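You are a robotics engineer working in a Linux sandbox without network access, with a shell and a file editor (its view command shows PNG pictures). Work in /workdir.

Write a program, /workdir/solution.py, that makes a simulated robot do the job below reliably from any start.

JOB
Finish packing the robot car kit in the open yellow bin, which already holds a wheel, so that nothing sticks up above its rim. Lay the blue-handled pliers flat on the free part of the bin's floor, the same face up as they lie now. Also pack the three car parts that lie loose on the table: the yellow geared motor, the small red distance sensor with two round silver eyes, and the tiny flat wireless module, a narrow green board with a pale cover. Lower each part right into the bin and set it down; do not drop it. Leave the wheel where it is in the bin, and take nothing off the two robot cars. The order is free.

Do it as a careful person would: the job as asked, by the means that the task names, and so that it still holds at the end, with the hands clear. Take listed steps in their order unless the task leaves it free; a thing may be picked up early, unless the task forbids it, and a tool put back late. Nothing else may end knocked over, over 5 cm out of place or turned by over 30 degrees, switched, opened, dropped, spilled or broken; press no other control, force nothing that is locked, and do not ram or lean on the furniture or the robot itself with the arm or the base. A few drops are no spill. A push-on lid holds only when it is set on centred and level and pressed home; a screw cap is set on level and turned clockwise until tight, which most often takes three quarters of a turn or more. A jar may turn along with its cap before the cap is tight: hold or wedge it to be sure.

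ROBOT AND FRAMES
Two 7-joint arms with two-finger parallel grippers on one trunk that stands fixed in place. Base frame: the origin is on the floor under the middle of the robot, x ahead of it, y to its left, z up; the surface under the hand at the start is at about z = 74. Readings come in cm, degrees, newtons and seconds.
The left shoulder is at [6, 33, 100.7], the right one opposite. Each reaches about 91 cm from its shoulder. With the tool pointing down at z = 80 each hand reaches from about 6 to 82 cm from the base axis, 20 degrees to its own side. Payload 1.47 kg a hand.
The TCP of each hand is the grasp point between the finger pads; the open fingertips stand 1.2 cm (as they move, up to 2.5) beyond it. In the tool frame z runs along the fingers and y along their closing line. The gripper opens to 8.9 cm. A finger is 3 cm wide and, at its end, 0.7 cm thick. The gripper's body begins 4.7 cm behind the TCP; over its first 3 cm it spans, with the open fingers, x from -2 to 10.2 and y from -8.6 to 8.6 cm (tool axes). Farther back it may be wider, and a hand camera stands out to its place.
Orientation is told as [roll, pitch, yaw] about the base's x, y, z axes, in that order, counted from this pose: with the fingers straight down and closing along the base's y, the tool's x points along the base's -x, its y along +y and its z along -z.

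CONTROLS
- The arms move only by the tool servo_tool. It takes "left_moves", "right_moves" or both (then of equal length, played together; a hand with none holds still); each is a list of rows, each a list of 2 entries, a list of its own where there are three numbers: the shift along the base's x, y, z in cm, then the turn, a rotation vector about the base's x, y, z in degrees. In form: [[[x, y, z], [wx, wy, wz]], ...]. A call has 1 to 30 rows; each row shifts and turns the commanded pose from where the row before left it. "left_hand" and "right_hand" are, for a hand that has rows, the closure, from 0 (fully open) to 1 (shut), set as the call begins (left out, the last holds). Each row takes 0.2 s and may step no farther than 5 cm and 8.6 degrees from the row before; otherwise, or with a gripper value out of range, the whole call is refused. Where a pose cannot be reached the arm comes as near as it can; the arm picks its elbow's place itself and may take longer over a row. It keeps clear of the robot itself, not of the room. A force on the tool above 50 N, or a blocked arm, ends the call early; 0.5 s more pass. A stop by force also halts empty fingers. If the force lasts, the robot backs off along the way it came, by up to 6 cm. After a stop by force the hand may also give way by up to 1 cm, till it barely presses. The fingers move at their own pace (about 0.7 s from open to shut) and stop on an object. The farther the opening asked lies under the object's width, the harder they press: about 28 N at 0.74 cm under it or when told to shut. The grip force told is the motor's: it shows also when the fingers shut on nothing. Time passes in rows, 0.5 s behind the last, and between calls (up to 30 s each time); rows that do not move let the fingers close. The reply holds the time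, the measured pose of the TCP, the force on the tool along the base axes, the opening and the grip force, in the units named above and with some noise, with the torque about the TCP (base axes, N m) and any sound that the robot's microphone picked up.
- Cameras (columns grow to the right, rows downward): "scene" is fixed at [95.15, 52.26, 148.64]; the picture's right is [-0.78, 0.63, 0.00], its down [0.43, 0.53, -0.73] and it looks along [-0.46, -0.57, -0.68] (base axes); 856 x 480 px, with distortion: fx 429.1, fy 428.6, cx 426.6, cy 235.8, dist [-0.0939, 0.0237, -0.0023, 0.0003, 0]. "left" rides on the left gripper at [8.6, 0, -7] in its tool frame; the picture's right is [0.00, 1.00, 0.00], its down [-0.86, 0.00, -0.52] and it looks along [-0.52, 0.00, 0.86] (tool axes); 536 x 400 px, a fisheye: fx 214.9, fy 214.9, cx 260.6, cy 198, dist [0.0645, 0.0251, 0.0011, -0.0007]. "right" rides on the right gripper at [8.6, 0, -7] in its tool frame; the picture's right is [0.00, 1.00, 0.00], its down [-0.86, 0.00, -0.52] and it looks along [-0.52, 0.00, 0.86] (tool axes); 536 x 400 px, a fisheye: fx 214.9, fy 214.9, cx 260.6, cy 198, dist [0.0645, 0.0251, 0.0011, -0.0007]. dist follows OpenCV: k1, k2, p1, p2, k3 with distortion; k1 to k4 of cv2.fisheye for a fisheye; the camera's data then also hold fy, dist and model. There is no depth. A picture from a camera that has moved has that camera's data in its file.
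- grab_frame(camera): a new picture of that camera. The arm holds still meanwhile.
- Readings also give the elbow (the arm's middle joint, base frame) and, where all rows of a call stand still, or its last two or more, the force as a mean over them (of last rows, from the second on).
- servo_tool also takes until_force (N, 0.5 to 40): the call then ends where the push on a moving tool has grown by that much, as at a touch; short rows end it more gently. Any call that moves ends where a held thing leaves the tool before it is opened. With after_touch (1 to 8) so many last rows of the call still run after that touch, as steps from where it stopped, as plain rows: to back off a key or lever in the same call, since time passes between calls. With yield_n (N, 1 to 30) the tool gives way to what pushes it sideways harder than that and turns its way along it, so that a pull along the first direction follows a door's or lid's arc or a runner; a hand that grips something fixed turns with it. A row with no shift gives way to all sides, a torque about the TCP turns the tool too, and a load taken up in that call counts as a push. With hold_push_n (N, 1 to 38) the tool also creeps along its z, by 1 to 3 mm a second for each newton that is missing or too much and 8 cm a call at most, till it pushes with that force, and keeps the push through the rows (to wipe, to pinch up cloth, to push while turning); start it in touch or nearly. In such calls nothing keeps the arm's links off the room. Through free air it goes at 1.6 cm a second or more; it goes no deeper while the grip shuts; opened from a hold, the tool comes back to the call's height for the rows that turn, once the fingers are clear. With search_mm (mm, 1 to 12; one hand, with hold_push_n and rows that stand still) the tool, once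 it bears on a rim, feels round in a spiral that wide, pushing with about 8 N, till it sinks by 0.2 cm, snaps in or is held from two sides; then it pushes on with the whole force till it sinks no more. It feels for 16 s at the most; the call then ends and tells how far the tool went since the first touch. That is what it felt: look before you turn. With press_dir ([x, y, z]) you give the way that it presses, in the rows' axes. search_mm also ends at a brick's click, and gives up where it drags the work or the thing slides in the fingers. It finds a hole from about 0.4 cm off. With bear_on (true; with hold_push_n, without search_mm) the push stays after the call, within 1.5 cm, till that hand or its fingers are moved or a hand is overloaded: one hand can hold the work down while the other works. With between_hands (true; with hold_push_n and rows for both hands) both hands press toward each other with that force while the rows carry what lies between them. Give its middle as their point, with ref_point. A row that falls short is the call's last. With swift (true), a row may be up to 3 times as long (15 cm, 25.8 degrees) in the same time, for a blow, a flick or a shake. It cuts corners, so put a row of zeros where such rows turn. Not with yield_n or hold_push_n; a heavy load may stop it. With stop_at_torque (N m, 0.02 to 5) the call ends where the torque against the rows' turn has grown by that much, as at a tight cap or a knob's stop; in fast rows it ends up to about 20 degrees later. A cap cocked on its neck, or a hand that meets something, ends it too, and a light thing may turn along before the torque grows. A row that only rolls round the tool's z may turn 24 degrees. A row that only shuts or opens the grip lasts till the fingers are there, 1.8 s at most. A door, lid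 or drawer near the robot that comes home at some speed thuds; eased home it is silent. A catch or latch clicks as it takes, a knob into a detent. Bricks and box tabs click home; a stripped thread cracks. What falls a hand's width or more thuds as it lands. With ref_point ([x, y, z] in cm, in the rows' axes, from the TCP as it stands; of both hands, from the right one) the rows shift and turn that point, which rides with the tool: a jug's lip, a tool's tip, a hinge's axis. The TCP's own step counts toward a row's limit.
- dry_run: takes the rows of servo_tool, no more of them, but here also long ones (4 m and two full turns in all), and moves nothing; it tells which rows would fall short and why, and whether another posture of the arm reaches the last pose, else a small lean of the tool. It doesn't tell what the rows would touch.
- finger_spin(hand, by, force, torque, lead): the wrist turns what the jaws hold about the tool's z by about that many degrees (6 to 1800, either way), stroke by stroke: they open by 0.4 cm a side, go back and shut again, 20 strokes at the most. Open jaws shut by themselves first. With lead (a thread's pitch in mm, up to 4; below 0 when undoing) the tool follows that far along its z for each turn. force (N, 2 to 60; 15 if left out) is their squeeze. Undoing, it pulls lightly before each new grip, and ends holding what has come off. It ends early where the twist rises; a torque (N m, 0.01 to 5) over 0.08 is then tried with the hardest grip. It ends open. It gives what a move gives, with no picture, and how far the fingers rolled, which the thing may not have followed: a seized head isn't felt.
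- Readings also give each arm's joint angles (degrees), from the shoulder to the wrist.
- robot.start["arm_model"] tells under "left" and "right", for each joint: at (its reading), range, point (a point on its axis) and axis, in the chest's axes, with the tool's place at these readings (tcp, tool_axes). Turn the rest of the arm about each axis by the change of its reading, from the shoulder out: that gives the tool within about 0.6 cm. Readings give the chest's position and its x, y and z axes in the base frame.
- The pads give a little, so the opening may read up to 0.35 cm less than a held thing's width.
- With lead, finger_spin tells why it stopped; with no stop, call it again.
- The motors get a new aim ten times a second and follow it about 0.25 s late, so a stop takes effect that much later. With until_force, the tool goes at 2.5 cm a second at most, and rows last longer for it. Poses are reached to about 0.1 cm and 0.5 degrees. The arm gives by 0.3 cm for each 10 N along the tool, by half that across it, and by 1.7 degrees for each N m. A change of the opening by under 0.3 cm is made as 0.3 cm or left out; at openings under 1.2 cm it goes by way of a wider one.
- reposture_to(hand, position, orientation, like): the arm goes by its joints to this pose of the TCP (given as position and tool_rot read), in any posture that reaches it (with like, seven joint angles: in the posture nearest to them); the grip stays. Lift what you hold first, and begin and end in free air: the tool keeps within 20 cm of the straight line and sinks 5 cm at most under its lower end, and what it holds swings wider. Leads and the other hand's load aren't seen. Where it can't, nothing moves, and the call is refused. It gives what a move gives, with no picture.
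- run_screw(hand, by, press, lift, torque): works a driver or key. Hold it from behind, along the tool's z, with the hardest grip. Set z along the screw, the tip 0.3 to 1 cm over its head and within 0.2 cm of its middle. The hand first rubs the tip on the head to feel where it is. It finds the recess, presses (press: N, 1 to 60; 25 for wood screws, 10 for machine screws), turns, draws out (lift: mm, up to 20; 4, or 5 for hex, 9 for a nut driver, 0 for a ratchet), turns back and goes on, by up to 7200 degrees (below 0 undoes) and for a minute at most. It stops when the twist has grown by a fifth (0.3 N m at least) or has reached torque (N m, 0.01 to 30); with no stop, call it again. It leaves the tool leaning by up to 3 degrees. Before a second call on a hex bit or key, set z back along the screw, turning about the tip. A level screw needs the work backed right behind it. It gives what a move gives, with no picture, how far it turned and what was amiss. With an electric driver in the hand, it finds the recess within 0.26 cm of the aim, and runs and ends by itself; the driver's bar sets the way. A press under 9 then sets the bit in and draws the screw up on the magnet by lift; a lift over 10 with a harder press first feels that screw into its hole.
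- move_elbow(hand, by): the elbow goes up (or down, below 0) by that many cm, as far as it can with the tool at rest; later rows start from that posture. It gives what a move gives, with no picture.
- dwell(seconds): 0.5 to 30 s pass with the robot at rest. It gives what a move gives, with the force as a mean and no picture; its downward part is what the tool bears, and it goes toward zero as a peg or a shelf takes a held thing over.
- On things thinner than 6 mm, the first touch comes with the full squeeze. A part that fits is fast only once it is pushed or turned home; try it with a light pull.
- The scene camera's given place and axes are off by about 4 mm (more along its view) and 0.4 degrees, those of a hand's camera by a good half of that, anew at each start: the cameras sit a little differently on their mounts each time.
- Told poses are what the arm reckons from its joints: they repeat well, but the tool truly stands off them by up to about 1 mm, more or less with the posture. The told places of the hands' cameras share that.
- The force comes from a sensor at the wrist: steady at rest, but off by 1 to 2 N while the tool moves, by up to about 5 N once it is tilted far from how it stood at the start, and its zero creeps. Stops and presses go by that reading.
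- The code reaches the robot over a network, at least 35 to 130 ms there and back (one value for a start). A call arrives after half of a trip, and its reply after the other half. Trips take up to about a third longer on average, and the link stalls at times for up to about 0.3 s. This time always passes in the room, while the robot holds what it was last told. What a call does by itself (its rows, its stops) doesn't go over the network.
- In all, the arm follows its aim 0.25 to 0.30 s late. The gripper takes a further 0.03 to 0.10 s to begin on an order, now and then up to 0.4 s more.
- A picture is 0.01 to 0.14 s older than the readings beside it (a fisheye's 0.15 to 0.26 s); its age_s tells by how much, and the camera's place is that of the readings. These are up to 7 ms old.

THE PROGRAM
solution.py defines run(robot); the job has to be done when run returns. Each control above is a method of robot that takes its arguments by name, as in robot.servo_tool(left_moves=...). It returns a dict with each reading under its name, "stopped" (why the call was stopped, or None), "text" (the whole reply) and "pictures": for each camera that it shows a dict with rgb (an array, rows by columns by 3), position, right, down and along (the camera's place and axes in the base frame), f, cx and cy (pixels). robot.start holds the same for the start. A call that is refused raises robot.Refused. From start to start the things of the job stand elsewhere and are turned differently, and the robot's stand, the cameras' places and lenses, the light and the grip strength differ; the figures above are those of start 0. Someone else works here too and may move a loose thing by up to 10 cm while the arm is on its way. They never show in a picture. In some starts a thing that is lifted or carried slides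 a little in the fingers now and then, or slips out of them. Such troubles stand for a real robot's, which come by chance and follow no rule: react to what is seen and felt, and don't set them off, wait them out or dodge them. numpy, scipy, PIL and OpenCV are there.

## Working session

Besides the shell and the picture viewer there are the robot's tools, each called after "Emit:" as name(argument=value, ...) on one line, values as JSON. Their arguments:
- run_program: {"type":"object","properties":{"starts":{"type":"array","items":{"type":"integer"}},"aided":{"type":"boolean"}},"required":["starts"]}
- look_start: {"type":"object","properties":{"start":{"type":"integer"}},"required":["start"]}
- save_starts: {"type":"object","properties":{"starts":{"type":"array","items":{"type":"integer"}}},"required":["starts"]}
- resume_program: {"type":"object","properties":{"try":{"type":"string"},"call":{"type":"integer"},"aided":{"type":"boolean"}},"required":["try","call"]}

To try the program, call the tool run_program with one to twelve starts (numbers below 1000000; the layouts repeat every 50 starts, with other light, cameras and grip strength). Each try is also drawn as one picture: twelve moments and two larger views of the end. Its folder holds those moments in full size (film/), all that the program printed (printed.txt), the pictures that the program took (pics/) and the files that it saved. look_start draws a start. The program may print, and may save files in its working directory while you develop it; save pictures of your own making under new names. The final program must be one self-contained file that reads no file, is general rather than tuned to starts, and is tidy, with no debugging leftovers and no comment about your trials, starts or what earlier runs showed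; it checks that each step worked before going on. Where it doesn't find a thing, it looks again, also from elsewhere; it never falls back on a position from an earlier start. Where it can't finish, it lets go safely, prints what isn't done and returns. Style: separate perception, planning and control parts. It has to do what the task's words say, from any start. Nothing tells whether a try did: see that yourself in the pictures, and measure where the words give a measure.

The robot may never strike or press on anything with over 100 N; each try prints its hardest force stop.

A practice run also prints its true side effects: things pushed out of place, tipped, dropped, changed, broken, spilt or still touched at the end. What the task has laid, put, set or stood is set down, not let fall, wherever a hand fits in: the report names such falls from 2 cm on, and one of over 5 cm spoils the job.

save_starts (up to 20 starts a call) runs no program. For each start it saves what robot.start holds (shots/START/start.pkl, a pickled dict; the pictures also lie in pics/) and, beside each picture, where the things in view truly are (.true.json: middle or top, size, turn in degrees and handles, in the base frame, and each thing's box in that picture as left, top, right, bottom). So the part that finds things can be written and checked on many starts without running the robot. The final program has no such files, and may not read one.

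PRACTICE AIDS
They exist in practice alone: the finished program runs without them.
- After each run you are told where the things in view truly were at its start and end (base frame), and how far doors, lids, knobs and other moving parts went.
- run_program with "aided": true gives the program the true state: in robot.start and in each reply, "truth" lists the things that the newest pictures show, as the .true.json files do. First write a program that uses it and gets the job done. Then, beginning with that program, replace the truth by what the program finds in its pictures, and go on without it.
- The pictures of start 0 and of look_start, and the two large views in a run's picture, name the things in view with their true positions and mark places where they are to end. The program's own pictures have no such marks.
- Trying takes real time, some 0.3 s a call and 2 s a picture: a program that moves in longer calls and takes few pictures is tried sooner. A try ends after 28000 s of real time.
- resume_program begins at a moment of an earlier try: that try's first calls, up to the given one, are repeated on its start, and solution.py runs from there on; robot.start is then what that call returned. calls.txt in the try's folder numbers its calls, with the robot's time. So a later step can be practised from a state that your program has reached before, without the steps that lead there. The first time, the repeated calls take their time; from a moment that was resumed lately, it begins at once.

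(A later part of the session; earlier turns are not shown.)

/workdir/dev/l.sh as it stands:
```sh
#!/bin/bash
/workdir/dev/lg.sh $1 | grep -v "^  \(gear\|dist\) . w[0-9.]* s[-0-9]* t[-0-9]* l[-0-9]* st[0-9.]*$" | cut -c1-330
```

Emit:
run_program(starts=[500002,123453,777756,90012,31418,654322,8024,271828,46080,999983,15036,362439], aided=true)

```text
start 500002: the program ran to its end; ended at 427 s after 193 calls; force stops 0; side effects: none; picture: runs/046_start500002/film.png
truly, at the start (base frame, cm): pliers middle [80.9, 5.7, 74.8], turned -23.0 degrees; parts bin top [51.0, 10.0, 74.4], turned 0.0 degrees; wireless module middle [91.6, 22.0, 74.3], turned -131.0 degrees; parts bin middle [51.0, 10.0, 80.2], turned 0.0 degrees; geared motor middle [54.1, -30.4, 75.1], turned -66.0 degrees; distance sensor middle [82.8, -12.6, 74.9], turned 52.0 degrees; spare wheel middle [54.4, 15.5, 75.6], turned -90.0 degrees
truly, at the end (base frame, cm): pliers middle [48.4, 8.4, 75.2], turned 87.0 degrees; parts bin top [51.0, 10.0, 74.4], turned 0.0 degrees; wireless module middle [53.5, 2.4, 74.7], turned 145.0 degrees; parts bin middle [51.0, 10.0, 80.2], turned 0.0 degrees; geared motor middle [54.0, 9.4, 75.5], turned 90.0 degrees; distance sensor middle [54.4, 4.8, 75.3], turned -25.0 degrees
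truly, parts that move: kitchen scale tare button slides from 0 (shut) to 2 (open) mm: -0 at the start, -0 to -0 on the way, -0 at the end; tester plunger slides from 0 (shut) to 8 (open) mm: -0 at the start, -0 to -0 on the way, -0 at the end; test wheel turns from 0 (shut) to 360 (open) degrees: -0 at the start, -0 to -0 on the way, -0 at the end; voltage dial turns from 0 (shut) to 270 (open) degrees: 0 at the start, 0 to 0 on the way, 0 at the end; upload button slides from 0 (shut) to 1 (open) mm: -0 at the start, -0 to -0 on the way, -0 at the end; caster wheel turns from 0 (shut) to 360 (open) degrees: 2.8 at the start, 2.8 to 2.8 on the way, 2.8 at the end; drive wheel turns from 0 (shut) to 360 (open) degrees: -0 at the start, -0 to -0 on the way, -0 at the end

start 123453: the program ran to its end; ended at 439 s after 187 calls; force stops 0; side effects: none; picture: runs/046_start123453/film.png
truly, at the start (base frame, cm): pliers middle [66.7, 7.2, 74.8], turned -179.0 degrees; parts bin top [46.0, 5.0, 74.4], turned 0.0 degrees; wireless module middle [75.2, 22.2, 74.3], turned -4.0 degrees; parts bin middle [46.0, 5.0, 80.2], turned 0.0 degrees; geared motor middle [57.7, -22.3, 75.1], turned -178.0 degrees; distance sensor middle [83.2, 9.3, 74.9], turned 1.0 degrees; empty tape core middle [63.5, -20.5, 74.9], turned -90.0 degrees; spare wheel middle [49.4, 10.5, 75.6], turned -90.0 degrees
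truly, at the end (base frame, cm): pliers middle [42.6, 3.2, 75.2], turned -83.0 degrees; parts bin top [46.0, 5.0, 74.4], turned 0.0 degrees; wireless module middle [49.3, -3.1, 74.7], turned 71.0 degrees; parts bin middle [46.0, 5.0, 80.2], turned 0.0 degrees; geared motor middle [49.5, 3.8, 75.5], turned 138.0 degrees; distance sensor middle [48.4, -2.4, 75.6], turned 56.0 degrees; kitchen scale tare button middle [42.4, 63.5, 75.9], slid to -0.0 (shut 0.0, open 0.2)
truly, parts that move: kitchen scale tare button slides from 0 (shut) to 2 (open) mm: -0 at the start, -0 to -0 on the way, -0 at the end; tester plunger slides from 0 (shut) to 8 (open) mm: -0 at the start, -0 to -0 on the way, -0 at the end; test wheel turns from 0 (shut) to 360 (open) degrees: -0 at the start, -0 to -0 on the way, -0 at the end; upload button slides from 0 (shut) to 1 (open) mm: -0 at the start, -0 to -0 on the way, -0 at the end; drive wheel turns from 0 (shut) to 360 (open) degrees: -0 at the start, -0 to -0 on the way, -0 at the end; caster wheel turns from 0 (shut) to 360 (open) degrees: 2.8 at the start, 2.8 to 2.8 on the way, 2.8 at the end

start 777756: the program ran to its end; ended at 371 s after 163 calls; force stops 0; side effects: none; picture: runs/046_start777756/film.png
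truly, at the start (base frame, cm): pliers middle [61.9, 12.8, 74.8], turned 163.0 degrees; parts bin top [41.0, 15.0, 74.4], turned 0.0 degrees; wireless module middle [83.6, 5.0, 74.3], turned 94.0 degrees; parts bin middle [41.0, 15.0, 80.2], turned 0.0 degrees; geared motor middle [43.4, -24.2, 75.1], turned 123.0 degrees; distance sensor middle [75.0, 14.9, 74.9], turned -47.0 degrees; spare wheel middle [44.4, 20.5, 75.6], turned -90.0 degrees
truly, at the end (base frame, cm): pliers middle [39.0, 13.4, 75.2], turned 84.0 degrees; parts bin top [41.0, 15.0, 74.4], turned 0.0 degrees; wireless module middle [43.6, 8.5, 74.7], turned 71.0 degrees; parts bin middle [41.0, 15.0, 80.2], turned 0.0 degrees; geared motor middle [44.3, 15.0, 75.5], turned 87.0 degrees; distance sensor middle [44.3, 11.1, 75.3], turned -12.0 degrees; sponge middle [48.5, -59.0, 75.6]
truly, parts that move: tester plunger slides from 0 (shut) to 8 (open) mm: -0 at the start, -0 to -0 on the way, -0 at the end; test wheel turns from 0 (shut) to 360 (open) degrees: -0 at the start, -0 to -0 on the way, -0 at the end; voltage dial turns from 0 (shut) to 270 (open) degrees: 0 at the start, 0 to 0 on the way, 0 at the end; supply switch turns from -12 (shut) to 12 (open) degrees: -12 at the start, -12 to -12 on the way, -12 at the end; drive wheel turns from 0 (shut) to 360 (open) degrees: -0 at the start, -0 to -0 on the way, -0 at the end

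start 90012: the program ran to its end; ended at 447 s after 203 calls; force stops 0; side effects: none; picture: runs/046_start90012/film.png
truly, at the start (base frame, cm): pliers middle [60.4, 4.9, 74.8], turned -174.0 degrees; parts bin top [41.0, 15.0, 74.4], turned 0.0 degrees; wireless module middle [84.4, 26.0, 74.3], turned -148.0 degrees; parts bin middle [41.0, 15.0, 80.2], turned 0.0 degrees; geared motor middle [37.4, -13.1, 75.1], turned -88.0 degrees; distance sensor middle [76.8, 13.4, 74.9], turned -51.0 degrees; spare wheel middle [44.4, 20.5, 75.6], turned -90.0 degrees; empty tape core middle [58.5, -10.5, 74.9], turned -90.0 degrees; tester plunger middle [62.5, -17.3, 75.9], slid to -0.0 (shut 0.0, open 0.8); insulating tape middle [64.0, -4.0, 74.9], turned -90.0 degrees
truly, at the end (base frame, cm): pliers middle [38.9, 13.9, 75.2], turned 84.0 degrees; parts bin top [41.0, 15.0, 74.4], turned 0.0 degrees; wireless module middle [43.0, 7.2, 74.7], turned 148.0 degrees; parts bin middle [41.0, 15.0, 80.2], turned 0.0 degrees; geared motor middle [44.2, 14.2, 75.5], turned 90.0 degrees; distance sensor middle [44.7, 10.6, 75.3], turned -4.0 degrees; sponge middle [48.5, -59.0, 75.6]
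truly, parts that move: tester plunger slides from 0 (shut) to 8 (open) mm: -0 at the start, -0 to -0 on the way, -0 at the end; test wheel turns from 0 (shut) to 360 (open) degrees: -0 at the start, -0 to -0 on the way, -0 at the end; voltage dial turns from 0 (shut) to 270 (open) degrees: 0 at the start, 0 to 0 on the way, 0 at the end; supply switch turns from -12 (shut) to 12 (open) degrees: -12 at the start, -12 to -12 on the way, -12 at the end; upload button slides from 0 (shut) to 1 (open) mm: -0 at the start, -0 to -0 on the way, -0 at the end; drive wheel turns from 0 (shut) to 360 (open) degrees: -0 at the start, -0 to -0 on the way, -0 at the end

start 31418: the program ran to its end; ended at 809 s after 358 calls; force stops 0; side effects: none; picture: runs/046_start31418/film.png
truly, at the start (base frame, cm): pliers middle [67.3, 13.3, 74.8], turned 79.0 degrees; parts bin top [46.0, 15.0, 74.4], turned 0.0 degrees; wireless module middle [86.2, 6.6, 74.3], turned -101.0 degrees; parts bin middle [46.0, 15.0, 80.2], turned 0.0 degrees; geared motor middle [43.8, -4.7, 75.1], turned -121.0 degrees; distance sensor middle [78.1, 11.3, 74.9], turned 18.0 degrees; spare wheel middle [49.4, 20.5, 75.6], turned -90.0 degrees; marker pen middle [63.0, 31.0, 74.9], turned -70.0 degrees; empty tape core middle [63.5, -10.5, 74.9], turned -90.0 degrees
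truly, at the end (base frame, cm): pliers middle [42.8, 12.9, 75.2], turned 83.0 degrees; parts bin top [44.9, 14.2, 74.4], turned -1.0 degrees; wireless module middle [47.0, 6.0, 74.7], turned 129.0 degrees; parts bin middle [44.9, 14.2, 80.2], turned -1.0 degrees; geared motor middle [48.3, 13.5, 75.5], turned 89.0 degrees; distance sensor middle [48.8, 9.8, 75.3], turned -13.0 degrees
truly, parts that move: tester plunger slides from 0 (shut) to 8 (open) mm: -0 at the start, -0 to -0 on the way, -0 at the end; test wheel turns from 0 (shut) to 360 (open) degrees: -0 at the start, -0 to -0 on the way, -0 at the end; voltage dial turns from 0 (shut) to 270 (open) degrees: 0 at the start, 0 to 0 on the way, 0 at the end; supply switch turns from -12 (shut) to 12 (open) degrees: -12 at the start, -12 to -12 on the way, -12 at the end; drive wheel turns from 0 (shut) to 360 (open) degrees: -0 at the start, -0 to -0 on the way, -0 at the end; caster fork turns from 0 (shut) to 360 (open) degrees: 0 at the start, 0 to 0 on the way, 0 at the end; upload button slides from 0 (shut) to 1 (open) mm: -0 at the start, -0 to -0 on the way, -0 at the end; caster wheel turns from 0 (shut) to 360 (open) degrees: 2.8 at the start, -0 to 2.8 on the way, -0 at the end

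start 654322: the program ran to its end; ended at 360 s after 160 calls; force stops 0; side effects: none; picture: runs/046_start654322/film.png
truly, at the start (base frame, cm): pliers middle [58.8, 7.6, 74.8], turned -78.0 degrees; parts bin top [46.0, 10.0, 74.4], turned 0.0 degrees; wireless module middle [84.8, 17.6, 74.3], turned -50.0 degrees; parts bin middle [46.0, 10.0, 80.2], turned 0.0 degrees; geared motor middle [46.8, -16.3, 75.1], turned -152.0 degrees; distance sensor middle [77.8, 4.5, 74.9], turned -18.0 degrees; spare wheel middle [49.4, 15.5, 75.6], turned -90.0 degrees; marker pen middle [63.0, 26.0, 74.9], turned -70.0 degrees; empty tape core middle [63.5, -15.5, 74.9], turned -90.0 degrees
truly, at the end (base frame, cm): pliers middle [42.6, 8.3, 75.2], turned -83.0 degrees; parts bin top [46.0, 10.0, 74.4], turned 0.0 degrees; wireless module middle [49.2, 2.0, 74.7], turned -28.0 degrees; parts bin middle [46.0, 10.0, 80.2], turned 0.0 degrees; geared motor middle [49.5, 8.8, 75.5], turned 138.0 degrees; distance sensor middle [50.2, 3.6, 75.5], turned -22.0 degrees; kitchen scale tare button middle [42.4, 68.5, 75.9], slid to -0.0 (shut 0.0, open 0.2)
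truly, parts that move: kitchen scale tare button slides from 0 (shut) to 2 (open) mm: -0 at the start, -0 to -0 on the way, -0 at the end; tester plunger slides from 0 (shut) to 8 (open) mm: -0 at the start, -0 to -0 on the way, -0 at the end; test wheel turns from 0 (shut) to 360 (open) degrees: -0 at the start, -0 to -0 on the way, -0 at the end; voltage dial turns from 0 (shut) to 270 (open) degrees: 0 at the start, 0 to 0 on the way, 0 at the end; supply switch turns from -12 (shut) to 12 (open) degrees: -12 at the start, -12 to -12 on the way, -12 at the end; upload button slides from 0 (shut) to 1 (open) mm: -0 at the start, -0 to -0 on the way, -0 at the end; drive wheel turns from 0 (shut) to 360 (open) degrees: -0 at the start, -0 to -0 on the way, -0 at the end

start 8024: the program ran to its end; ended at 511 s after 251 calls; force stops 0; side effects: none; picture: runs/046_start8024/film.png
truly, at the start (base frame, cm): pliers middle [55.1, 9.9, 74.8], turned 100.0 degrees; parts bin top [31.0, 15.0, 74.4], turned 0.0 degrees; wireless module middle [79.8, 7.4, 74.3], turned -175.0 degrees; parts bin middle [31.0, 15.0, 80.2], turned 0.0 degrees; geared motor middle [26.8, -21.8, 75.1], turned -86.0 degrees; distance sensor middle [61.8, 7.7, 74.9], turned -94.0 degrees; spare wheel middle [34.4, 20.5, 75.6], turned -90.0 degrees; empty tape core middle [48.5, -10.5, 74.9], turned -90.0 degrees; marker pen middle [48.0, 31.0, 74.9], turned -70.0 degrees; tester plunger middle [52.5, -17.3, 75.9], slid to -0.0 (shut 0.0, open 0.8); insulating tape middle [54.0, -4.0, 74.9], turned -90.0 degrees
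truly, at the end (base frame, cm): pliers middle [28.8, 13.3, 75.2], turned 85.0 degrees; parts bin top [31.0, 15.0, 74.4], turned 0.0 degrees; wireless module middle [31.7, 6.8, 74.7], turned 112.0 degrees; parts bin middle [31.0, 15.0, 80.2], turned 0.0 degrees; geared motor middle [34.1, 14.5, 75.5], turned -90.0 degrees; distance sensor middle [34.3, 10.5, 75.3], turned 176.0 degrees; sponge middle [38.5, -59.0, 75.6]; cross screwdriver middle [47.5, 48.0, 75.5], turned -78.0 degrees; alkaline battery middle [50.5, -45.4, 75.1], turned 0.0 degrees; rechargeable battery middle [50.5, -40.0, 75.1], turned 0.0 degrees; alkaline battery middle [51.1, -42.7, 75.1], turned 0.0 degrees; blue battery tray middle [50.5, -40.0, 75.1], turned -90.0 degrees; rechargeable battery middle [51.1, -37.3, 75.1], turned 0.0 degrees; spare wheel middle [34.4, 20.5, 75.6], turned -90.0 degrees; rechargeable battery middle [50.5, -34.6, 75.1], turned 0.0 degrees; marker pen middle [48.0, 31.0, 74.9], turned -70.0 degrees
truly, parts that move: tester plunger slides from 0 (shut) to 8 (open) mm: -0 at the start, -0 to -0 on the way, -0 at the end; test wheel turns from 0 (shut) to 360 (open) degrees: -0 at the start, -0 to -0 on the way, -0 at the end; voltage dial turns from 0 (shut) to 270 (open) degrees: 0 at the start, 0 to 0 on the way, 0 at the end; supply switch turns from -12 (shut) to 12 (open) degrees: -12 at the start, -12 to -12 on the way, -12 at the end; station switch turns from -12 (shut) to 12 (open) degrees: -12 at the start, -12 to -12 on the way, -12 at the end; temperature dial turns from 0 (shut) to 270 (open) degrees: 0 at the start, 0 to 0 on the way, 0 at the end; drive wheel turns from 0 (shut) to 360 (open) degrees: -0 at the start, -0 to -0 on the way, -0 at the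 end; caster fork turns from 0 (shut) to 360 (open) degrees: -0.3 at the start, -0.3 to 0 on the way, -0.3 at the end

start 271828: the program ran to its end; ended at 1016 s after 495 calls; force stops 0; side effects: none; picture: runs/046_start271828/film.png
truly, at the start (base frame, cm): pliers middle [50.8, 11.9, 74.8], turned -20.0 degrees; parts bin top [31.0, 15.0, 74.4], turned 0.0 degrees; wireless module middle [81.0, 13.6, 74.3], turned -91.0 degrees; parts bin middle [31.0, 15.0, 80.2], turned 0.0 degrees; geared motor middle [28.2, -22.1, 75.1], turned 11.0 degrees; distance sensor middle [64.0, 11.7, 74.9], turned 145.0 degrees; marker pen middle [48.0, 31.0, 74.9], turned -70.0 degrees; empty tape core middle [48.5, -10.5, 74.9], turned -90.0 degrees; tester plunger middle [52.5, -17.3, 75.9], slid to -0.0 (shut 0.0, open 0.8); spare wheel middle [34.4, 20.5, 75.6], turned -90.0 degrees; insulating tape middle [54.0, -4.0, 74.9], turned -90.0 degrees; cross screwdriver middle [47.5, 48.0, 75.5], turned -78.0 degrees; battery tester middle [52.5, -21.5, 75.3], turned -90.0 degrees
truly, at the end (base frame, cm): pliers middle [27.3, 13.5, 75.2], turned -85.0 degrees; parts bin top [31.0, 15.0, 74.4], turned 0.0 degrees; wireless module middle [33.1, 7.0, 74.7], turned 75.0 degrees; parts bin middle [31.0, 15.0, 80.2], turned 0.0 degrees; geared motor middle [34.1, 14.3, 75.5], turned -91.0 degrees; distance sensor middle [34.6, 10.7, 75.3], turned -175.0 degrees; sponge middle [38.5, -59.0, 75.6]; cross screwdriver middle [47.5, 48.0, 75.5], turned -78.0 degrees; alkaline battery middle [50.5, -45.4, 75.1], turned 0.0 degrees; rechargeable battery middle [50.5, -40.0, 75.1], turned 0.0 degrees; alkaline battery middle [51.1, -42.7, 75.1],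 turned 0.0 degrees; blue battery tray middle [50.5, -40.0, 75.1], turned -90.0 degrees; rechargeable battery middle [51.1, -37.3, 75.1], turned 0.0 degrees; spare wheel middle [34.4, 20.5, 75.6], turned -90.0 degrees; rechargeable battery middle [50.5, -34.6, 75.1], turned 0.0 degrees; marker pen middle [48.0, 31.0, 74.9], turned -70.0 degrees
truly, parts that move: tester plunger slides from 0 (shut) to 8 (open) mm: -0 at the start, -0 to -0 on the way, -0 at the end; test wheel turns from 0 (shut) to 360 (open) degrees: -0 at the start, -0 to -0 on the way, -0 at the end; voltage dial turns from 0 (shut) to 270 (open) degrees: 0 at the start, 0 to 0 on the way, 0 at the end; supply switch turns from -12 (shut) to 12 (open) degrees: -12 at the start, -12 to -12 on the way, -12 at the end; station switch turns from -12 (shut) to 12 (open) degrees: -12 at the start, -12 to -12 on the way, -12 at the end; temperature dial turns from 0 (shut) to 270 (open) degrees: 0 at the start, 0 to 0 on the way, 0 at the end; run button slides from 0 (shut) to 2 (open) mm: -0 at the start, -0 to -0 on the way, -0 at the end; upload button slides from 0 (shut) to 1 (open) mm: -0 at the start, -0 to -0 on the way, -0 at the end

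start 46080: the program ran to its end; ended at 444 s after 201 calls; force stops 0; side effects: none; picture: runs/046_start46080/film.png
truly, at the start (base frame, cm): pliers middle [62.8, 5.3, 74.8], turned 12.0 degrees; parts bin top [36.0, 10.0, 74.4], turned 0.0 degrees; wireless module middle [78.9, -1.4, 74.3], turned -176.0 degrees; parts bin middle [36.0, 10.0, 80.2], turned 0.0 degrees; geared motor middle [41.0, -8.7, 75.1], turned 21.0 degrees; distance sensor middle [65.6, -4.8, 74.9], turned -75.0 degrees; spare wheel middle [39.4, 15.5, 75.6], turned -90.0 degrees
truly, at the end (base frame, cm): pliers middle [32.4, 8.2, 75.2], turned -86.0 degrees; parts bin top [36.0, 10.0, 74.4], turned 0.0 degrees; wireless module middle [39.2, 1.8, 74.7], turned 152.0 degrees; parts bin middle [36.0, 10.0, 80.2], turned 0.0 degrees; geared motor middle [39.2, 9.3, 75.5], turned -127.0 degrees; distance sensor middle [38.7, 5.0, 75.3], turned -16.0 degrees; kitchen scale tare button middle [32.4, 68.5, 75.9], slid to -0.0 (shut 0.0, open 0.2); sponge middle [43.5, -64.0, 75.6]; cross screwdriver middle [52.5, 43.0, 75.5], turned -78.0 degrees; rechargeable battery middle [55.5, -45.0, 75.1], turned 0.0 degrees; rechargeable battery middle [55.5, -39.6, 75.1], turned 0.0 degrees; alkaline battery middle [55.5, -50.4, 75.1], turned 0.0 degrees; rechargeable battery middle [56.1, -42.3, 75.1], turned 0.0 degrees; blue battery tray middle [55.5, -45.0, 75.1], turned -90.0 degrees; alkaline battery middle [56.1, -47.7, 75.1], turned 0.0 degrees
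truly, parts that move: kitchen scale tare button slides from 0 (shut) to 2 (open) mm: -0 at the start, -0 to -0 on the way, -0 at the end; tester plunger slides from 0 (shut) to 8 (open) mm: -0 at the start, -0 to -0 on the way, -0 at the end; test wheel turns from 0 (shut) to 360 (open) degrees: -0 at the start, -0 to -0 on the way, -0 at the end; voltage dial turns from 0 (shut) to 270 (open) degrees: 0 at the start, 0 to 0 on the way, 0 at the end; supply switch turns from -12 (shut) to 12 (open) degrees: -12 at the start, -12 to -12 on the way, -12 at the end; caster fork turns from 0 (shut) to 360 (open) degrees: 0 at the start, 0 to 0 on the way, 0 at the end; caster wheel turns from 0 (shut) to 360 (open) degrees: -0 at the start, -0 to -0 on the way, -0 at the end; drive wheel turns from 0 (shut) to 360 (open) degrees: -0 at the start, -0 to -0 on the way, -0 at the end

start 999983: the program ran to its end; ended at 483 s after 216 calls; force stops 0; side effects: none; picture: runs/046_start999983/film.png
truly, at the start (base frame, cm): pliers middle [65.1, 5.3, 74.8], turned -122.0 degrees; parts bin top [46.0, 10.0, 74.4], turned 0.0 degrees; wireless module middle [85.2, 18.2, 74.3], turned 26.0 degrees; parts bin middle [46.0, 10.0, 80.2], turned 0.0 degrees; geared motor middle [39.1, -6.0, 75.1], turned 74.0 degrees; distance sensor middle [74.7, -24.7, 74.9], turned -93.0 degrees; spare wheel middle [49.4, 15.5, 75.6], turned -90.0 degrees; empty tape core middle [63.5, -15.5, 74.9], turned -90.0 degrees
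truly, at the end (base frame, cm): pliers middle [42.4, 8.4, 75.2], turned -85.0 degrees; parts bin top [46.0, 10.0, 74.4], turned 0.0 degrees; wireless module middle [47.5, 2.0, 74.7], turned -95.0 degrees; parts bin middle [46.0, 10.0, 80.2], turned 0.0 degrees; geared motor middle [49.4, 9.2, 75.5], turned -139.0 degrees; distance sensor middle [47.3, 3.8, 75.6], turned -85.0 degrees
truly, parts that move: kitchen scale tare button slides from 0 (shut) to 2 (open) mm: -0 at the start, -0 to -0 on the way, -0 at the end; tester plunger slides from 0 (shut) to 8 (open) mm: -0 at the start, -0 to -0 on the way, -0 at the end; test wheel turns from 0 (shut) to 360 (open) degrees: -0 at the start, -0 to -0 on the way, -0 at the end; voltage dial turns from 0 (shut) to 270 (open) degrees: 0 at the start, 0 to 0 on the way, 0 at the end; supply switch turns from -12 (shut) to 12 (open) degrees: -12 at the start, -12 to -12 on the way, -12 at the end; caster wheel turns from 0 (shut) to 360 (open) degrees: 2.8 at the start, 2.8 to 2.8 on the way, 2.8 at the end; drive wheel turns from 0 (shut) to 360 (open) degrees: -0 at the start, -0 to -0 on the way, -0 at the end

start 15036: the program ran to its end; ended at 369 s after 158 calls; force stops 0; side effects: none; picture: runs/046_start15036/film.png
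truly, at the start (base frame, cm): pliers middle [57.6, 9.2, 74.8], turned 139.0 degrees; parts bin top [41.0, 15.0, 74.4], turned 0.0 degrees; wireless module middle [78.1, 3.8, 74.3], turned -153.0 degrees; parts bin middle [41.0, 15.0, 80.2], turned 0.0 degrees; geared motor middle [45.9, -4.9, 75.1], turned -9.0 degrees; distance sensor middle [74.5, 13.8, 74.9], turned 165.0 degrees; empty tape core middle [58.5, -10.5, 74.9], turned -90.0 degrees; tester plunger middle [62.5, -17.3, 75.9], slid to -0.0 (shut 0.0, open 0.8); battery tester middle [62.5, -21.5, 75.3], turned -90.0 degrees; insulating tape middle [64.0, -4.0, 74.9], turned -90.0 degrees
truly, at the end (base frame, cm): pliers middle [39.0, 13.5, 75.2], turned 85.0 degrees; parts bin top [41.1, 15.2, 74.4], turned 0.0 degrees; wireless module middle [44.4, 7.1, 74.7], turned 160.0 degrees; parts bin middle [41.1, 15.2, 80.2], turned 0.0 degrees; geared motor middle [44.2, 15.0, 75.5], turned 91.0 degrees; distance sensor middle [44.6, 11.5, 75.3], turned 176.0 degrees; sponge middle [48.5, -59.0, 75.6]
truly, parts that move: tester plunger slides from 0 (shut) to 8 (open) mm: -0 at the start, -0 to -0 on the way, -0 at the end; test wheel turns from 0 (shut) to 360 (open) degrees: -0 at the start, -0 to -0 on the way, -0 at the end; voltage dial turns from 0 (shut) to 270 (open) degrees: 0 at the start, 0 to 0 on the way, 0 at the end; supply switch turns from -12 (shut) to 12 (open) degrees: -12 at the start, -12 to -12 on the way, -12 at the end; temperature dial turns from 0 (shut) to 270 (open) degrees: 0 at the start, 0 to 0 on the way, 0 at the end; drive wheel turns from 0 (shut) to 360 (open) degrees: -0 at the start, -0 to -0 on the way, -0 at the end; caster wheel turns from 0 (shut) to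 360 (open) degrees: -0 at the start, -0 to -0 on the way, -0 at the end

start 362439: the program ran to its end; ended at 333 s after 142 calls; force stops 0; side effects: none; picture: runs/046_start362439/film.png
truly, at the start (base frame, cm): pliers middle [60.1, 4.7, 74.8], turned -88.0 degrees; parts bin top [41.0, 10.0, 74.4], turned 0.0 degrees; wireless module middle [72.2, 24.7, 74.3], turned 51.0 degrees; parts bin middle [41.0, 10.0, 80.2], turned 0.0 degrees; geared motor middle [50.1, -18.0, 75.1], turned -25.0 degrees; distance sensor middle [74.7, 8.9, 74.9], turned -113.0 degrees; spare wheel middle [44.4, 15.5, 75.6], turned -90.0 degrees; marker pen middle [58.0, 26.0, 74.9], turned -70.0 degrees; cross screwdriver middle [57.5, 43.0, 75.5], turned -78.0 degrees
truly, at the end (base frame, cm): pliers middle [37.1, 8.2, 75.2], turned -85.0 degrees; parts bin top [41.0, 10.0, 74.4], turned 0.0 degrees; wireless module middle [44.4, 1.9, 74.7], turned -160.0 degrees; parts bin middle [41.0, 10.0, 80.2], turned 0.0 degrees; geared motor middle [44.3, 9.4, 75.5], turned 89.0 degrees; distance sensor middle [44.4, 5.6, 75.3], turned 176.0 degrees; kitchen scale tare button middle [37.4, 68.5, 75.9], slid to -0.0 (shut 0.0, open 0.2); sponge middle [48.5, -64.0, 75.6]
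truly, parts that move: kitchen scale tare button slides from 0 (shut) to 2 (open) mm: -0 at the start, -0 to -0 on the way, -0 at the end; tester plunger slides from 0 (shut) to 8 (open) mm: -0 at the start, -0 to -0 on the way, -0 at the end; test wheel turns from 0 (shut) to 360 (open) degrees: -0 at the start, -0 to -0 on the way, -0 at the end; voltage dial turns from 0 (shut) to 270 (open) degrees: 0 at the start, 0 to 0 on the way, 0 at the end; supply switch turns from -12 (shut) to 12 (open) degrees: -12 at the start, -12 to -12 on the way, -12 at the end; upload button slides from 0 (shut) to 1 (open) mm: -0 at the start, -0 to -0 on the way, -0 at the end; drive wheel turns from 0 (shut) to 360 (open) degrees: -0 at the start, -0 to -0 on the way, -0 at the end
```

```bash
cd /workdir; dev/l.sh 046 | cut -c1-300; grep -v "  held\|carry w" runs/046_start31418/log.txt | cut -c1-200 | sed -n 2,50p
```

```text
== 046_start123453 [438|187]
  wire l w1.6 s0 t-10 l0 st0.08 c#12:0.81 low-0.23 ok:True
  plie l w1.44 s0 t0 l0 st0.00 c#15:0.93 low-0.09 ok:True
  gear r w1.83 s0 t20 l0 st1.12 c#18:0.87 low-0.05 ok:True
  dist l w1.6 s0 t-30 l0 st0.72 FETCH c#26:0.78 low-0.16 search #27-29 0.84 [72.39 23.1 ]
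  dist l w1.6 s0 t0 l0 st0.00 c#30:0.80 low-0.24 ok:True !! Everything is packed.
== 046_start15036 [369|158]
  wire r w1.6 s0 t30 l0 st1.36 c#18:0.87 low-0.08 ok:True
  plie r w1.44 s0 t10 l0 st0.08 c#21:0.86 low-0.04 ok:True
  gear r w1.83 s0 t0 l0 st0.14 c#24:0.80 low0.01 ok:True
  dist l w1.6 s0 t20 l0 st0.32 c#27:0.88 low-0.42 ok:True !! Everything is packed.
== 046_start271828 [1016|495]
  dist l w1.6 s0 t10 l0 st0.37 c#22:0.85 low-0.12 ok:True
  plie l w1.44 s0 t10 l0 st0.08 c#25:0.93 low-0.02 !! LAID READY -1 -30 50 0.00 [53.73 11.18] search #37-39 0.90 [53.85 11.23] c#40:0.86 !! RAKE l u-3 tilt -22 Sweep [50, 6, 1, 6.2, 20, 7, 6] from [81.2 13.9] to [84.1  8.5] !! car moved max 0.0 end 0.0 low-0.06 search #43-45 0.84 [83.69  9.13] searc
  wire l w1.6 s0 t0 l0 st0.00 c#64:0.75 low-0.17 ok:True search #67-69 0.91 [57.13 11.24]
  plie l w1.44 s0 t10 l0 st0.08 c#70:0.92 low-0.13 ok:True
  gear r w1.83 s0 t10 l0 st0.08 <the hand has no room there in close_in @432>
  gear r w1.83 s0 t10 l-20 st0.90 !! no way up in close_in 0.00 c#74:0.81 <the fingers closed to 0.0 cm in pinch @442> search #75-77 0.78 [ 27.76 -28.34] <reposture_to was refused: it found no way there; nothing mov in plan @465> <reposture_to was refused: it found no way there; nothing mov in plan 
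  gear r w1.83 s0 t10 l-20 st1.64 c#82:0.81 low0.22 ok:True !! Everything is packed.
== 046_start31418 [809|358]
  wire l w3.8 s0 t40 l0 st2.76 c#17:0.82 <the fingers closed to 0.0 cm in pinch @64> search #18-20 0.60 [89.81 -0.13]
  dist l w1.6 s0 t20 l0 st0.32 c#32:0.79 low-0.30 ok:True c#35:0.92 !! RAKE l u-3 tilt 17 Pull [-45, 12, 13, 6, 6] from [89.8 -0.1] to [81.3  8.4] HELD(#36 w 1.36 err [ 0.12 -0.57  1.08] -5 tilt 23/19) !! car moved max 0.0 end 0.0 low0.28 <the tool did not get to its pose in put_on_table @201> searc
  wire l w1.6 s-42 t40 l0 st3.38 c#47:0.82 <the fingers closed to 0.0 cm in pinch @240> search #48-50 0.73 [81.66  8.1 ]
  wire l w1.6 s-15 t30 l0 st2.07 c#57:0.84 low-0.10 ok:True search #60-62 0.77 [62.9  13.31]
  plie l w1.44 s0 t10 l0 st0.08 c#63:0.80 low-0.04 ok:True
  gear l w1.83 s0 t10 l0 st0.23 c#66:0.81 low0.01 ok:True !! Everything is packed.
== 046_start362439 [333|142]
  wire l w1.6 s0 t10 l0 st0.08 c#12:0.70 low-0.20 ok:True
  plie l w1.44 s0 t10 l0 st0.08 c#15:0.91 low-0.12 ok:True
  gear r w1.83 s0 t0 l0 st0.22 c#18:0.77 low0.01 ok:True
  dist l w1.6 s0 t10 l10 st0.41 c#21:0.84 low-0.05 ok:True !! Everything is packed.
== 046_start46080 [444|201]
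  wire r w1.6 s0 t-30 l0 st1.74 c#18:0.76 <the fingers closed to 0.0 cm in pinch @67> search #19-21 0.86 [77.46  4.77]
  wire l w1.6 s15 t30 l0 st2.42 c#28:0.86 low-0.14 ok:True
  plie l w1.44 s0 t10 l0 st0.08 c#31:0.93 low-0.05 ok:True
  gear r w1.83 s0 t20 l0 st0.54 c#34:0.86 low0.18 ok:True
  dist r w1.6 s0 t10 l0 st0.58 c#37:0.87 low-0.14 ok:True !! Everything is packed.
== 046_start500002 [427|193]
  wire l w1.6 s-15 t55 l0 st4.07 c#24:0.71 low-0.20 ok:True
  plie l w1.44 s0 t20 l0 st0.32 c#27:0.92 low-0.08 ok:True
  gear r w1.83 s0 t0 l0 st0.00 c#30:0.79 low0.03 ok:True
  dist r w1.6 s0 t20 l10 st0.98 c#33:0.84 low-0.15 ok:True !! Everything is packed.
== 046_start654322 [360|160]
  wire l w1.6 s15 t30 l0 st2.67 c#18:0.88 low-0.06 ok:True
  plie l w1.44 s0 t0 l0 st0.52 c#21:0.89 low-0.05 ok:True
  gear r w1.83 s0 t20 l0 st0.32 c#24:0.87 low-0.04 ok:True
  dist l w1.6 s0 t20 l0 st0.32 c#27:0.78 low-0.10 ok:True !! Everything is packed.
== 046_start777756 [371|163]
  wire l w3.8 s0 t48 l0 st3.12 c#18:0.73 HELD(#19 w 3.91 err [-0.29  0.05  0.03] -10 tilt 18/18) low-0.19 ok:True
  plie l w1.44 s0 t-10 l0 st0.08 c#21:0.86 low-0.01 ok:True
  gear r w1.83 s0 t0 l0 st0.00 c#24:0.79 low0.01 ok:True
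  dist l w1.6 s0 t10 l0 st0.08 c#27:0.85 low-0.13 ok:True !! Everything is packed.
== 046_start8024 [511|251]
  wire l w1.6 s15 t61 l0 st5.75 c#22:0.81 low-0.29 ok:True
  plie l w1.44 s0 t-10 l0 st0.41 c#37:0.91 low-0.13 ok:True
  gear l w1.83 s0 t0 l0 st0.00 c#46:0.82 low0.12 ok:True
  dist l w1.6 s0 t10 l0 st0.08 c#49:0.84 low-0.11 ok:True !! Everything is packed.
== 046_start90012 [447|203]
  wire l w1.6 s-42 t48 l0 st5.93 c#24:0.80 low-0.15 ok:True
  plie l w1.44 s0 t10 l0 st0.27 c#30:0.90 low-0.08 ok:True
  gear r w1.83 s0 t0 l0 st0.00 c#33:0.78 low-0.05 ok:True
  dist l w1.6 s0 t10 l0 st0.32 c#36:0.82 low-0.11 ok:True !! Everything is packed.
== 046_start999983 [483|216]
  wire l w1.6 s0 t-30 l0 st1.39 c#30:0.82 HELD(#31 w 1.60 err [-0.11 -0.5  -0.29] 1 tilt 23/21) low-0.44 ok:True
  plie l w1.44 s0 t10 l0 st0.08 c#33:0.93 low-0.01 ok:True
  gear r w1.83 s0 t30 l20 st1.87 c#42:0.82 low-0.04 ok:True
  dist r w4.5 s0 t0 l0 st1.09 c#45:0.82 low-0.14 ok:True !! Everything is packed.
[ 43|38] plan geared right site [0.5  0.   1.83] flip -1 skew 0 tilt 10 lean 0 play 1.0 strain 0.17 cost 0.98 lvl 0.4 -> [ 2.25 -0.75] [180.  10.  -5.]
[ 43|38] plan distan left site [0.  0.  1.6] flip 1 skew 0 tilt 20 lean 0 play 1.0 strain 0.32 cost 1.01 lvl 0.4 -> [ 3.5 -4. ] [170.  15.   5.]
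[ 98|53] plan wirele left site [0.  0.  3.8] flip -1 skew 0 tilt 40 lean 0 play 1.0 strain 2.76 cost 5.15 lvl 0.4 -> [ 2.5 -6.5] [140.  30.   5.]
[120|59] close_in #17 0.82 err [ 0.18  0.02 -0.05] 0 tilt 0/0
[132|64]   setback the fingers closed to 0.0 cm in pinch
[136|66] !! wireless module: the fingers closed to 0.0 cm
[146|77] search #18-20 0.60 [89.81 -0.13]
[237|124] plan distan left site [0.  0.  1.6] flip 1 skew 0 tilt 20 lean 0 play 1.0 strain 0.32 cost 0.96 lvl 0.4 -> [ 3.5 -4. ] [170.  15.   5.]
[268|130] close_in #32 0.79 err [0.16 0.1  0.  ] 1 tilt 17/17
[281|136] pinch w 1.51 held [-0.39  0.    2.27]
[286|139] measure_bin [46.12 15.07] -0.2 true [46.0, 15.0] 0.0
[305|143] lower True early -0.30 at [ 3.5  -4.    3.98] [170.  15.   5.] F [-0.1  0.2  0.2] w 1.48
[316|150] confirm #34 True err [ 0.43 -0.23  0.  ] -1 tilt 17/17 at [ 3.72 -4.49  1.3 ] bin [46.12 15.07] -0.2 true [46.0, 15.0] 0.0
[353|156] close_in #35 0.92 err [0.05 0.2  0.  ] -0 tilt 1/0
[365|162] pinch w 1.36 held [ 2.18 -1.6   3.99]
[365|162] !! RAKE l u-3 tilt 17 Pull [-45, 12, 13, 6, 6] from [89.8 -0.1] to [81.3  8.4]
[373|165] measure_load err [ 0.04 -0.12  1.08] -3 tilt 23/19
[405|192] pushes [0. 0. 0. 0. 0. 0. 0. 0. 0. 0. 0.]
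[405|193] !! car moved max 0.0 end 0.0
[420|199] lower True early 0.28 at [18.62 -6.03  3.15] [-101.   30.  -12.] F [ 0.4  0.4 -2.1] w 1.36
[422|201]   setback the tool did not get to its pose in put_on_table
[422|201] let_go 
[436|212] search #38-40 0.73 [82.12  7.48]
[492|230] plan wirele left site [0.  0.  1.6] flip -1 skew -42 tilt 40 lean 0 play 1.0 strain 3.38 cost 5.37 lvl 0.4 -> [ 0.5 -7.5] [90. 40. -5.]
[518|235] close_in #47 0.82 err [ 0.14  0.16 -0.05] -1 tilt 0/0
[529|240]   setback the fingers closed to 0.0 cm in pinch
[534|243] !! wireless module: the fingers closed to 0.0 cm
[546|254] search #48-50 0.73 [81.66  8.1 ]
[598|272] plan wirele left site [1.15 0.   1.6 ] flip -1 skew -15 tilt 30 lean 0 play 1.0 strain 2.07 cost 3.55 lvl 0.4 -> [ 1.5  -7.25] [110.  30.  -5.]
[623|277] close_in #57 0.84 err [ 0.09  0.21 -0.05] -0 tilt 0/0
[636|283] pinch w 1.60 held [-0.36  0.01  3.19]
[642|286] measure_bin [45.01 14.25] -1.2 true [44.9, 14.2] -1.0
[660|290] lower True early -0.10 at [ 1.5  -7.    3.64] [109.  30.  -5.] F [-0.5 -0.5  0.5] w 1.60
[671|297] confirm #59 True err [ 0.22 -0.11 -0.05] -3 tilt 0/0 at [ 2.38 -8.31  0.65] bin [45.01 14.25] -1.2 true [44.9, 14.2] -1.0
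[680|306] search #60-62 0.77 [62.9  13.31]
[680|306] plan pliers left site [-2.   -1.92  1.44] flip 1 skew 0 tilt 10 lean 0 play 0.6 strain 0.08 cost 1.68 lvl 0.4 -> [-1. -4.] [-90.  10. -10.]
[696|311] close_in #63 0.80 err [0.08 0.36 0.  ] 2 tilt 1/0
[709|317] pinch w 1.60 held [ 1.98 -1.71  2.48]
[714|320] measure_bin [44.92 14.92] -1.1 true [44.9, 14.2] -1.0
[728|324] lower True early -0.04 at [-0.75 -4.    3.39] [-91.  10. -10.] F [ 0.  -0.3 -0.6] w 1.60
[740|331] confirm #65 True err [0.28 0.12 0.  ] 1 tilt 1/0 at [-2.58 -1.85  1.2 ] bin [44.92 14.92] -1.1 true [44.9, 14.2] -1.0
[740|331] plan geared left site [0.5  0.   1.83] flip -1 skew 0 tilt 10 lean 0 play 1.0 strain 0.23 cost 1.17 lvl 0.4 -> [ 2.5  -0.75] [180.  10.  -5.]
[758|336] close_in #66 0.81 err [0.22 0.03 0.  ] -1 tilt 0/0
[770|342] pinch w 1.84 held [0.28 0.   1.92]
[779|346] measure_bin [45.04 14.31] -1.4 true [44.9, 14.2] -1.0
[795|350] lower True early 0.01 at [ 2.5  -0.75  3.41] [179.  10.  -5.] F [-0.3 -0.1  0.3] w 1.84
[806|357] confirm #68 True err [0.1  0.12 0.  ] -4 tilt 0/0 at [ 3.38 -0.6   1.5 ] bin [45.04 14.31] -1.4 true [44.9, 14.2] -1.0
[809|358] !! Everything is packed.
```

```bash
cd /workdir; grep -v "  held\|carry w\|measure_bin" runs/046_start271828/log.txt | cut -c1-200 | sed -n 8,70p; ls runs/046_start31418/film; sed -n 195,203p runs/046_start31418/calls.txt
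```

```text
[228|104] confirm #24 True err [0.35 0.12 0.  ] 0 tilt 17/17 at [ 4.   -4.21  1.3 ] bin [30.98 15.05] -0.3 true [31.0, 15.0] 0.0
[228|104] plan pliers left site [-2.    1.92  1.44] flip 1 skew 0 tilt 10 lean 0 play 0.6 strain 0.08 cost 1.41 lvl 0.4 -> [-1.    0.75] [90. 10. 10.]
[264|109] close_in #25 0.93 err [0.14 0.08 0.  ] 0 tilt 1/0
[277|115] pinch w 1.56 held [1.94 1.7  2.39]
[289|119] lower True early -0.02 at [19.69 -3.88  2.96] [-134.   11.   10.] F [ 0.4  0.  -2.3] w 1.56
[291|121] put_on_table 
[291|121] !! LAID READY -1 -30 50 0.00 [53.73 11.18]
[394|178] search #37-39 0.90 [53.85 11.23]
[418|183] close_in #40 0.86 err [-0.05 -0.08  0.  ] -0 tilt 1/0
[431|189] pinch w 1.40 held [-2.11 -1.59  3.72]
[431|189] !! RAKE l u-3 tilt -22 Sweep [50, 6, 1, 6.2, 20, 7, 6] from [81.2 13.9] to [84.1  8.5]
[435|192] measure_load err [ 0.05  0.19 -0.02] -0 tilt 11/11
[464|231] pushes [0. 0. 0. 0. 0. 0. 0. 0. 0. 0. 0. 0. 0. 0. 0. 0. 0. 0.]
[464|232] !! car moved max 0.0 end 0.0
[476|238] lower True early -0.06 at [20.14 -5.03  3.11] [ 51. -30. -12.] F [ 0.9  0.6 -0.2] w 1.40
[479|240] put_on_table 
[479|240] let_go 
[491|251] search #43-45 0.84 [83.69  9.13]
[576|296] search #55-57 0.91 [55.55 11.16]
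[609|301] close_in #58 0.91 err [0.09 0.12 0.  ] -0 tilt 1/0
[622|307] pinch w 1.40 held [4.02 2.01 4.84]
[622|307] !! RAKE l u-6 tilt 11 Pull [10, 18, 18, 9, 6] from [83.7  9.1] to [66.  6.]
[628|310] measure_load err [-0.06 -0.01 -0.17] 2 tilt 22/23
[666|347] pushes [0. 0. 0. 0. 0. 0. 0. 0. 0. 0. 0. 0. 0. 0. 0. 0.]
[666|348] !! car moved max 0.0 end 0.0
[679|354] lower True early -0.05 at [20.28 -6.58  3.1 ] [-125.   30.   11.] F [ 0.3 -0.4 -1.3] w 1.40
[682|356] put_on_table 
[682|356] let_go 
[696|367] search #61-63 0.84 [66.45  5.33]
[696|367] plan wirele left site [0.  0.  1.6] flip -1 skew 0 tilt 0 lean 0 play 1.0 strain 0.00 cost 1.46 lvl 0.4 -> [ 1.5  -7.75] [ 60.   0. -15.]
[724|372] close_in #64 0.75 err [-0.    0.05 -0.05] -1 tilt 0/0
[737|378] pinch w 1.59 held [-0.02  0.    2.36]
[764|385] lower True early -0.17 at [ 1.5  -7.75  3.28] [ 60.   0. -15.] F [ 1.  -0.5  0.9] w 1.59
[776|392] confirm #66 True err [ 0.15  0.05 -0.05] -3 tilt 0/0 at [ 2.22 -8.07  0.65] bin [31.05 15.12] -0.2 true [31.0, 15.0] 0.0
[785|401] search #67-69 0.91 [57.13 11.24]
[785|401] plan pliers left site [-2.    1.92  1.44] flip 1 skew 0 tilt 10 lean 0 play 0.6 strain 0.08 cost 1.44 lvl 0.4 -> [-1.    0.75] [90. 10. 10.]
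[800|406] close_in #70 0.92 err [-0.   0.1  0. ] -0 tilt 1/0
[812|412] pinch w 1.56 held [1.98 1.72 2.37]
[834|419] lower True early -0.13 at [-0.75  0.75  3.39] [90. 10. 10.] F [ 0.4 -0.3 -1. ] w 1.52
[844|426] confirm #72 True err [ 0.18 -0.25  0.  ] -1 tilt 1/0 at [-2.72 -1.72  1.2 ] bin [30.98 15.02] -0.3 true [31.0, 15.0] 0.0
[844|426] plan geared right site [0.5  0.   1.83] flip -1 skew 0 tilt 10 lean 0 play 1.0 strain 0.08 cost 1.00 lvl 0.4 -> [ 2.5 -0.5] [180.  10.  10.]
[865|432]   setback the hand has no room there in close_in
[865|432] !! geared motor: the hand has no room there
[865|432] plan geared right site [0.5  0.   1.83] flip 1 skew 0 tilt 10 lean -20 play 1.0 strain 0.90 cost 2.05 lvl 0.4 -> [ 3.5 -0.5] [180.  10.   0.]
[865|432] !! no way up in close_in 0.00
[886|437] close_in #74 0.81 err [-0.11  0.06  0.  ] -0 tilt 0/0
[897|442]   setback the fingers closed to 0.0 cm in pinch
[901|444] !! geared motor: the fingers closed to 0.0 cm
[914|455] search #75-77 0.78 [ 27.76 -28.34]
[933|465]   setback reposture_to was refused: it found no way there; nothing mov in plan
[933|466]   setback reposture_to was refused: it found no way there; nothing mov in plan
[947|469] plan geared right site [-0.6   0.    1.83] flip 1 skew 0 tilt 10 lean -20 play 1.0 strain 1.64 cost 2.48 lvl 0.4 -> [ 2.25 -0.5 ] [180.  10.  10.]
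[966|474] close_in #82 0.81 err [-0.06  0.08  0.  ] 0 tilt 0/0
[978|480] pinch w 2.00 held [0.39 0.   2.69]
[1001|487] lower True early 0.22 at [ 2.25 -0.5   4.1 ] [180.  10.   0.] F [0.1 0.4 0.6] w 2.00
[1012|494] confirm #84 True err [0.1  0.25 0.  ] 2 tilt 0/0 at [ 3.06 -0.39  1.5 ] bin [31.14 14.95] -0.2 true [31.0, 15.0] 0.0
[1016|495] !! Everything is packed.
00_0s.png
01_36s.png
02_95s.png
03_154s.png
04_245s.png
05_310s.png
06_383s.png
07_387s.png
08_457s.png
09_654s.png
10_728s.png
11_809s.png
195 406.0 s grab_frame
196 413.4 s servo_tool
197 415.4 s servo_tool
198 418.9 s servo_tool
199 420.3 s dwell
200 421.6 s servo_tool
201 422.4 s servo_tool
202 425.3 s servo_tool
203 426.7 s servo_tool
```

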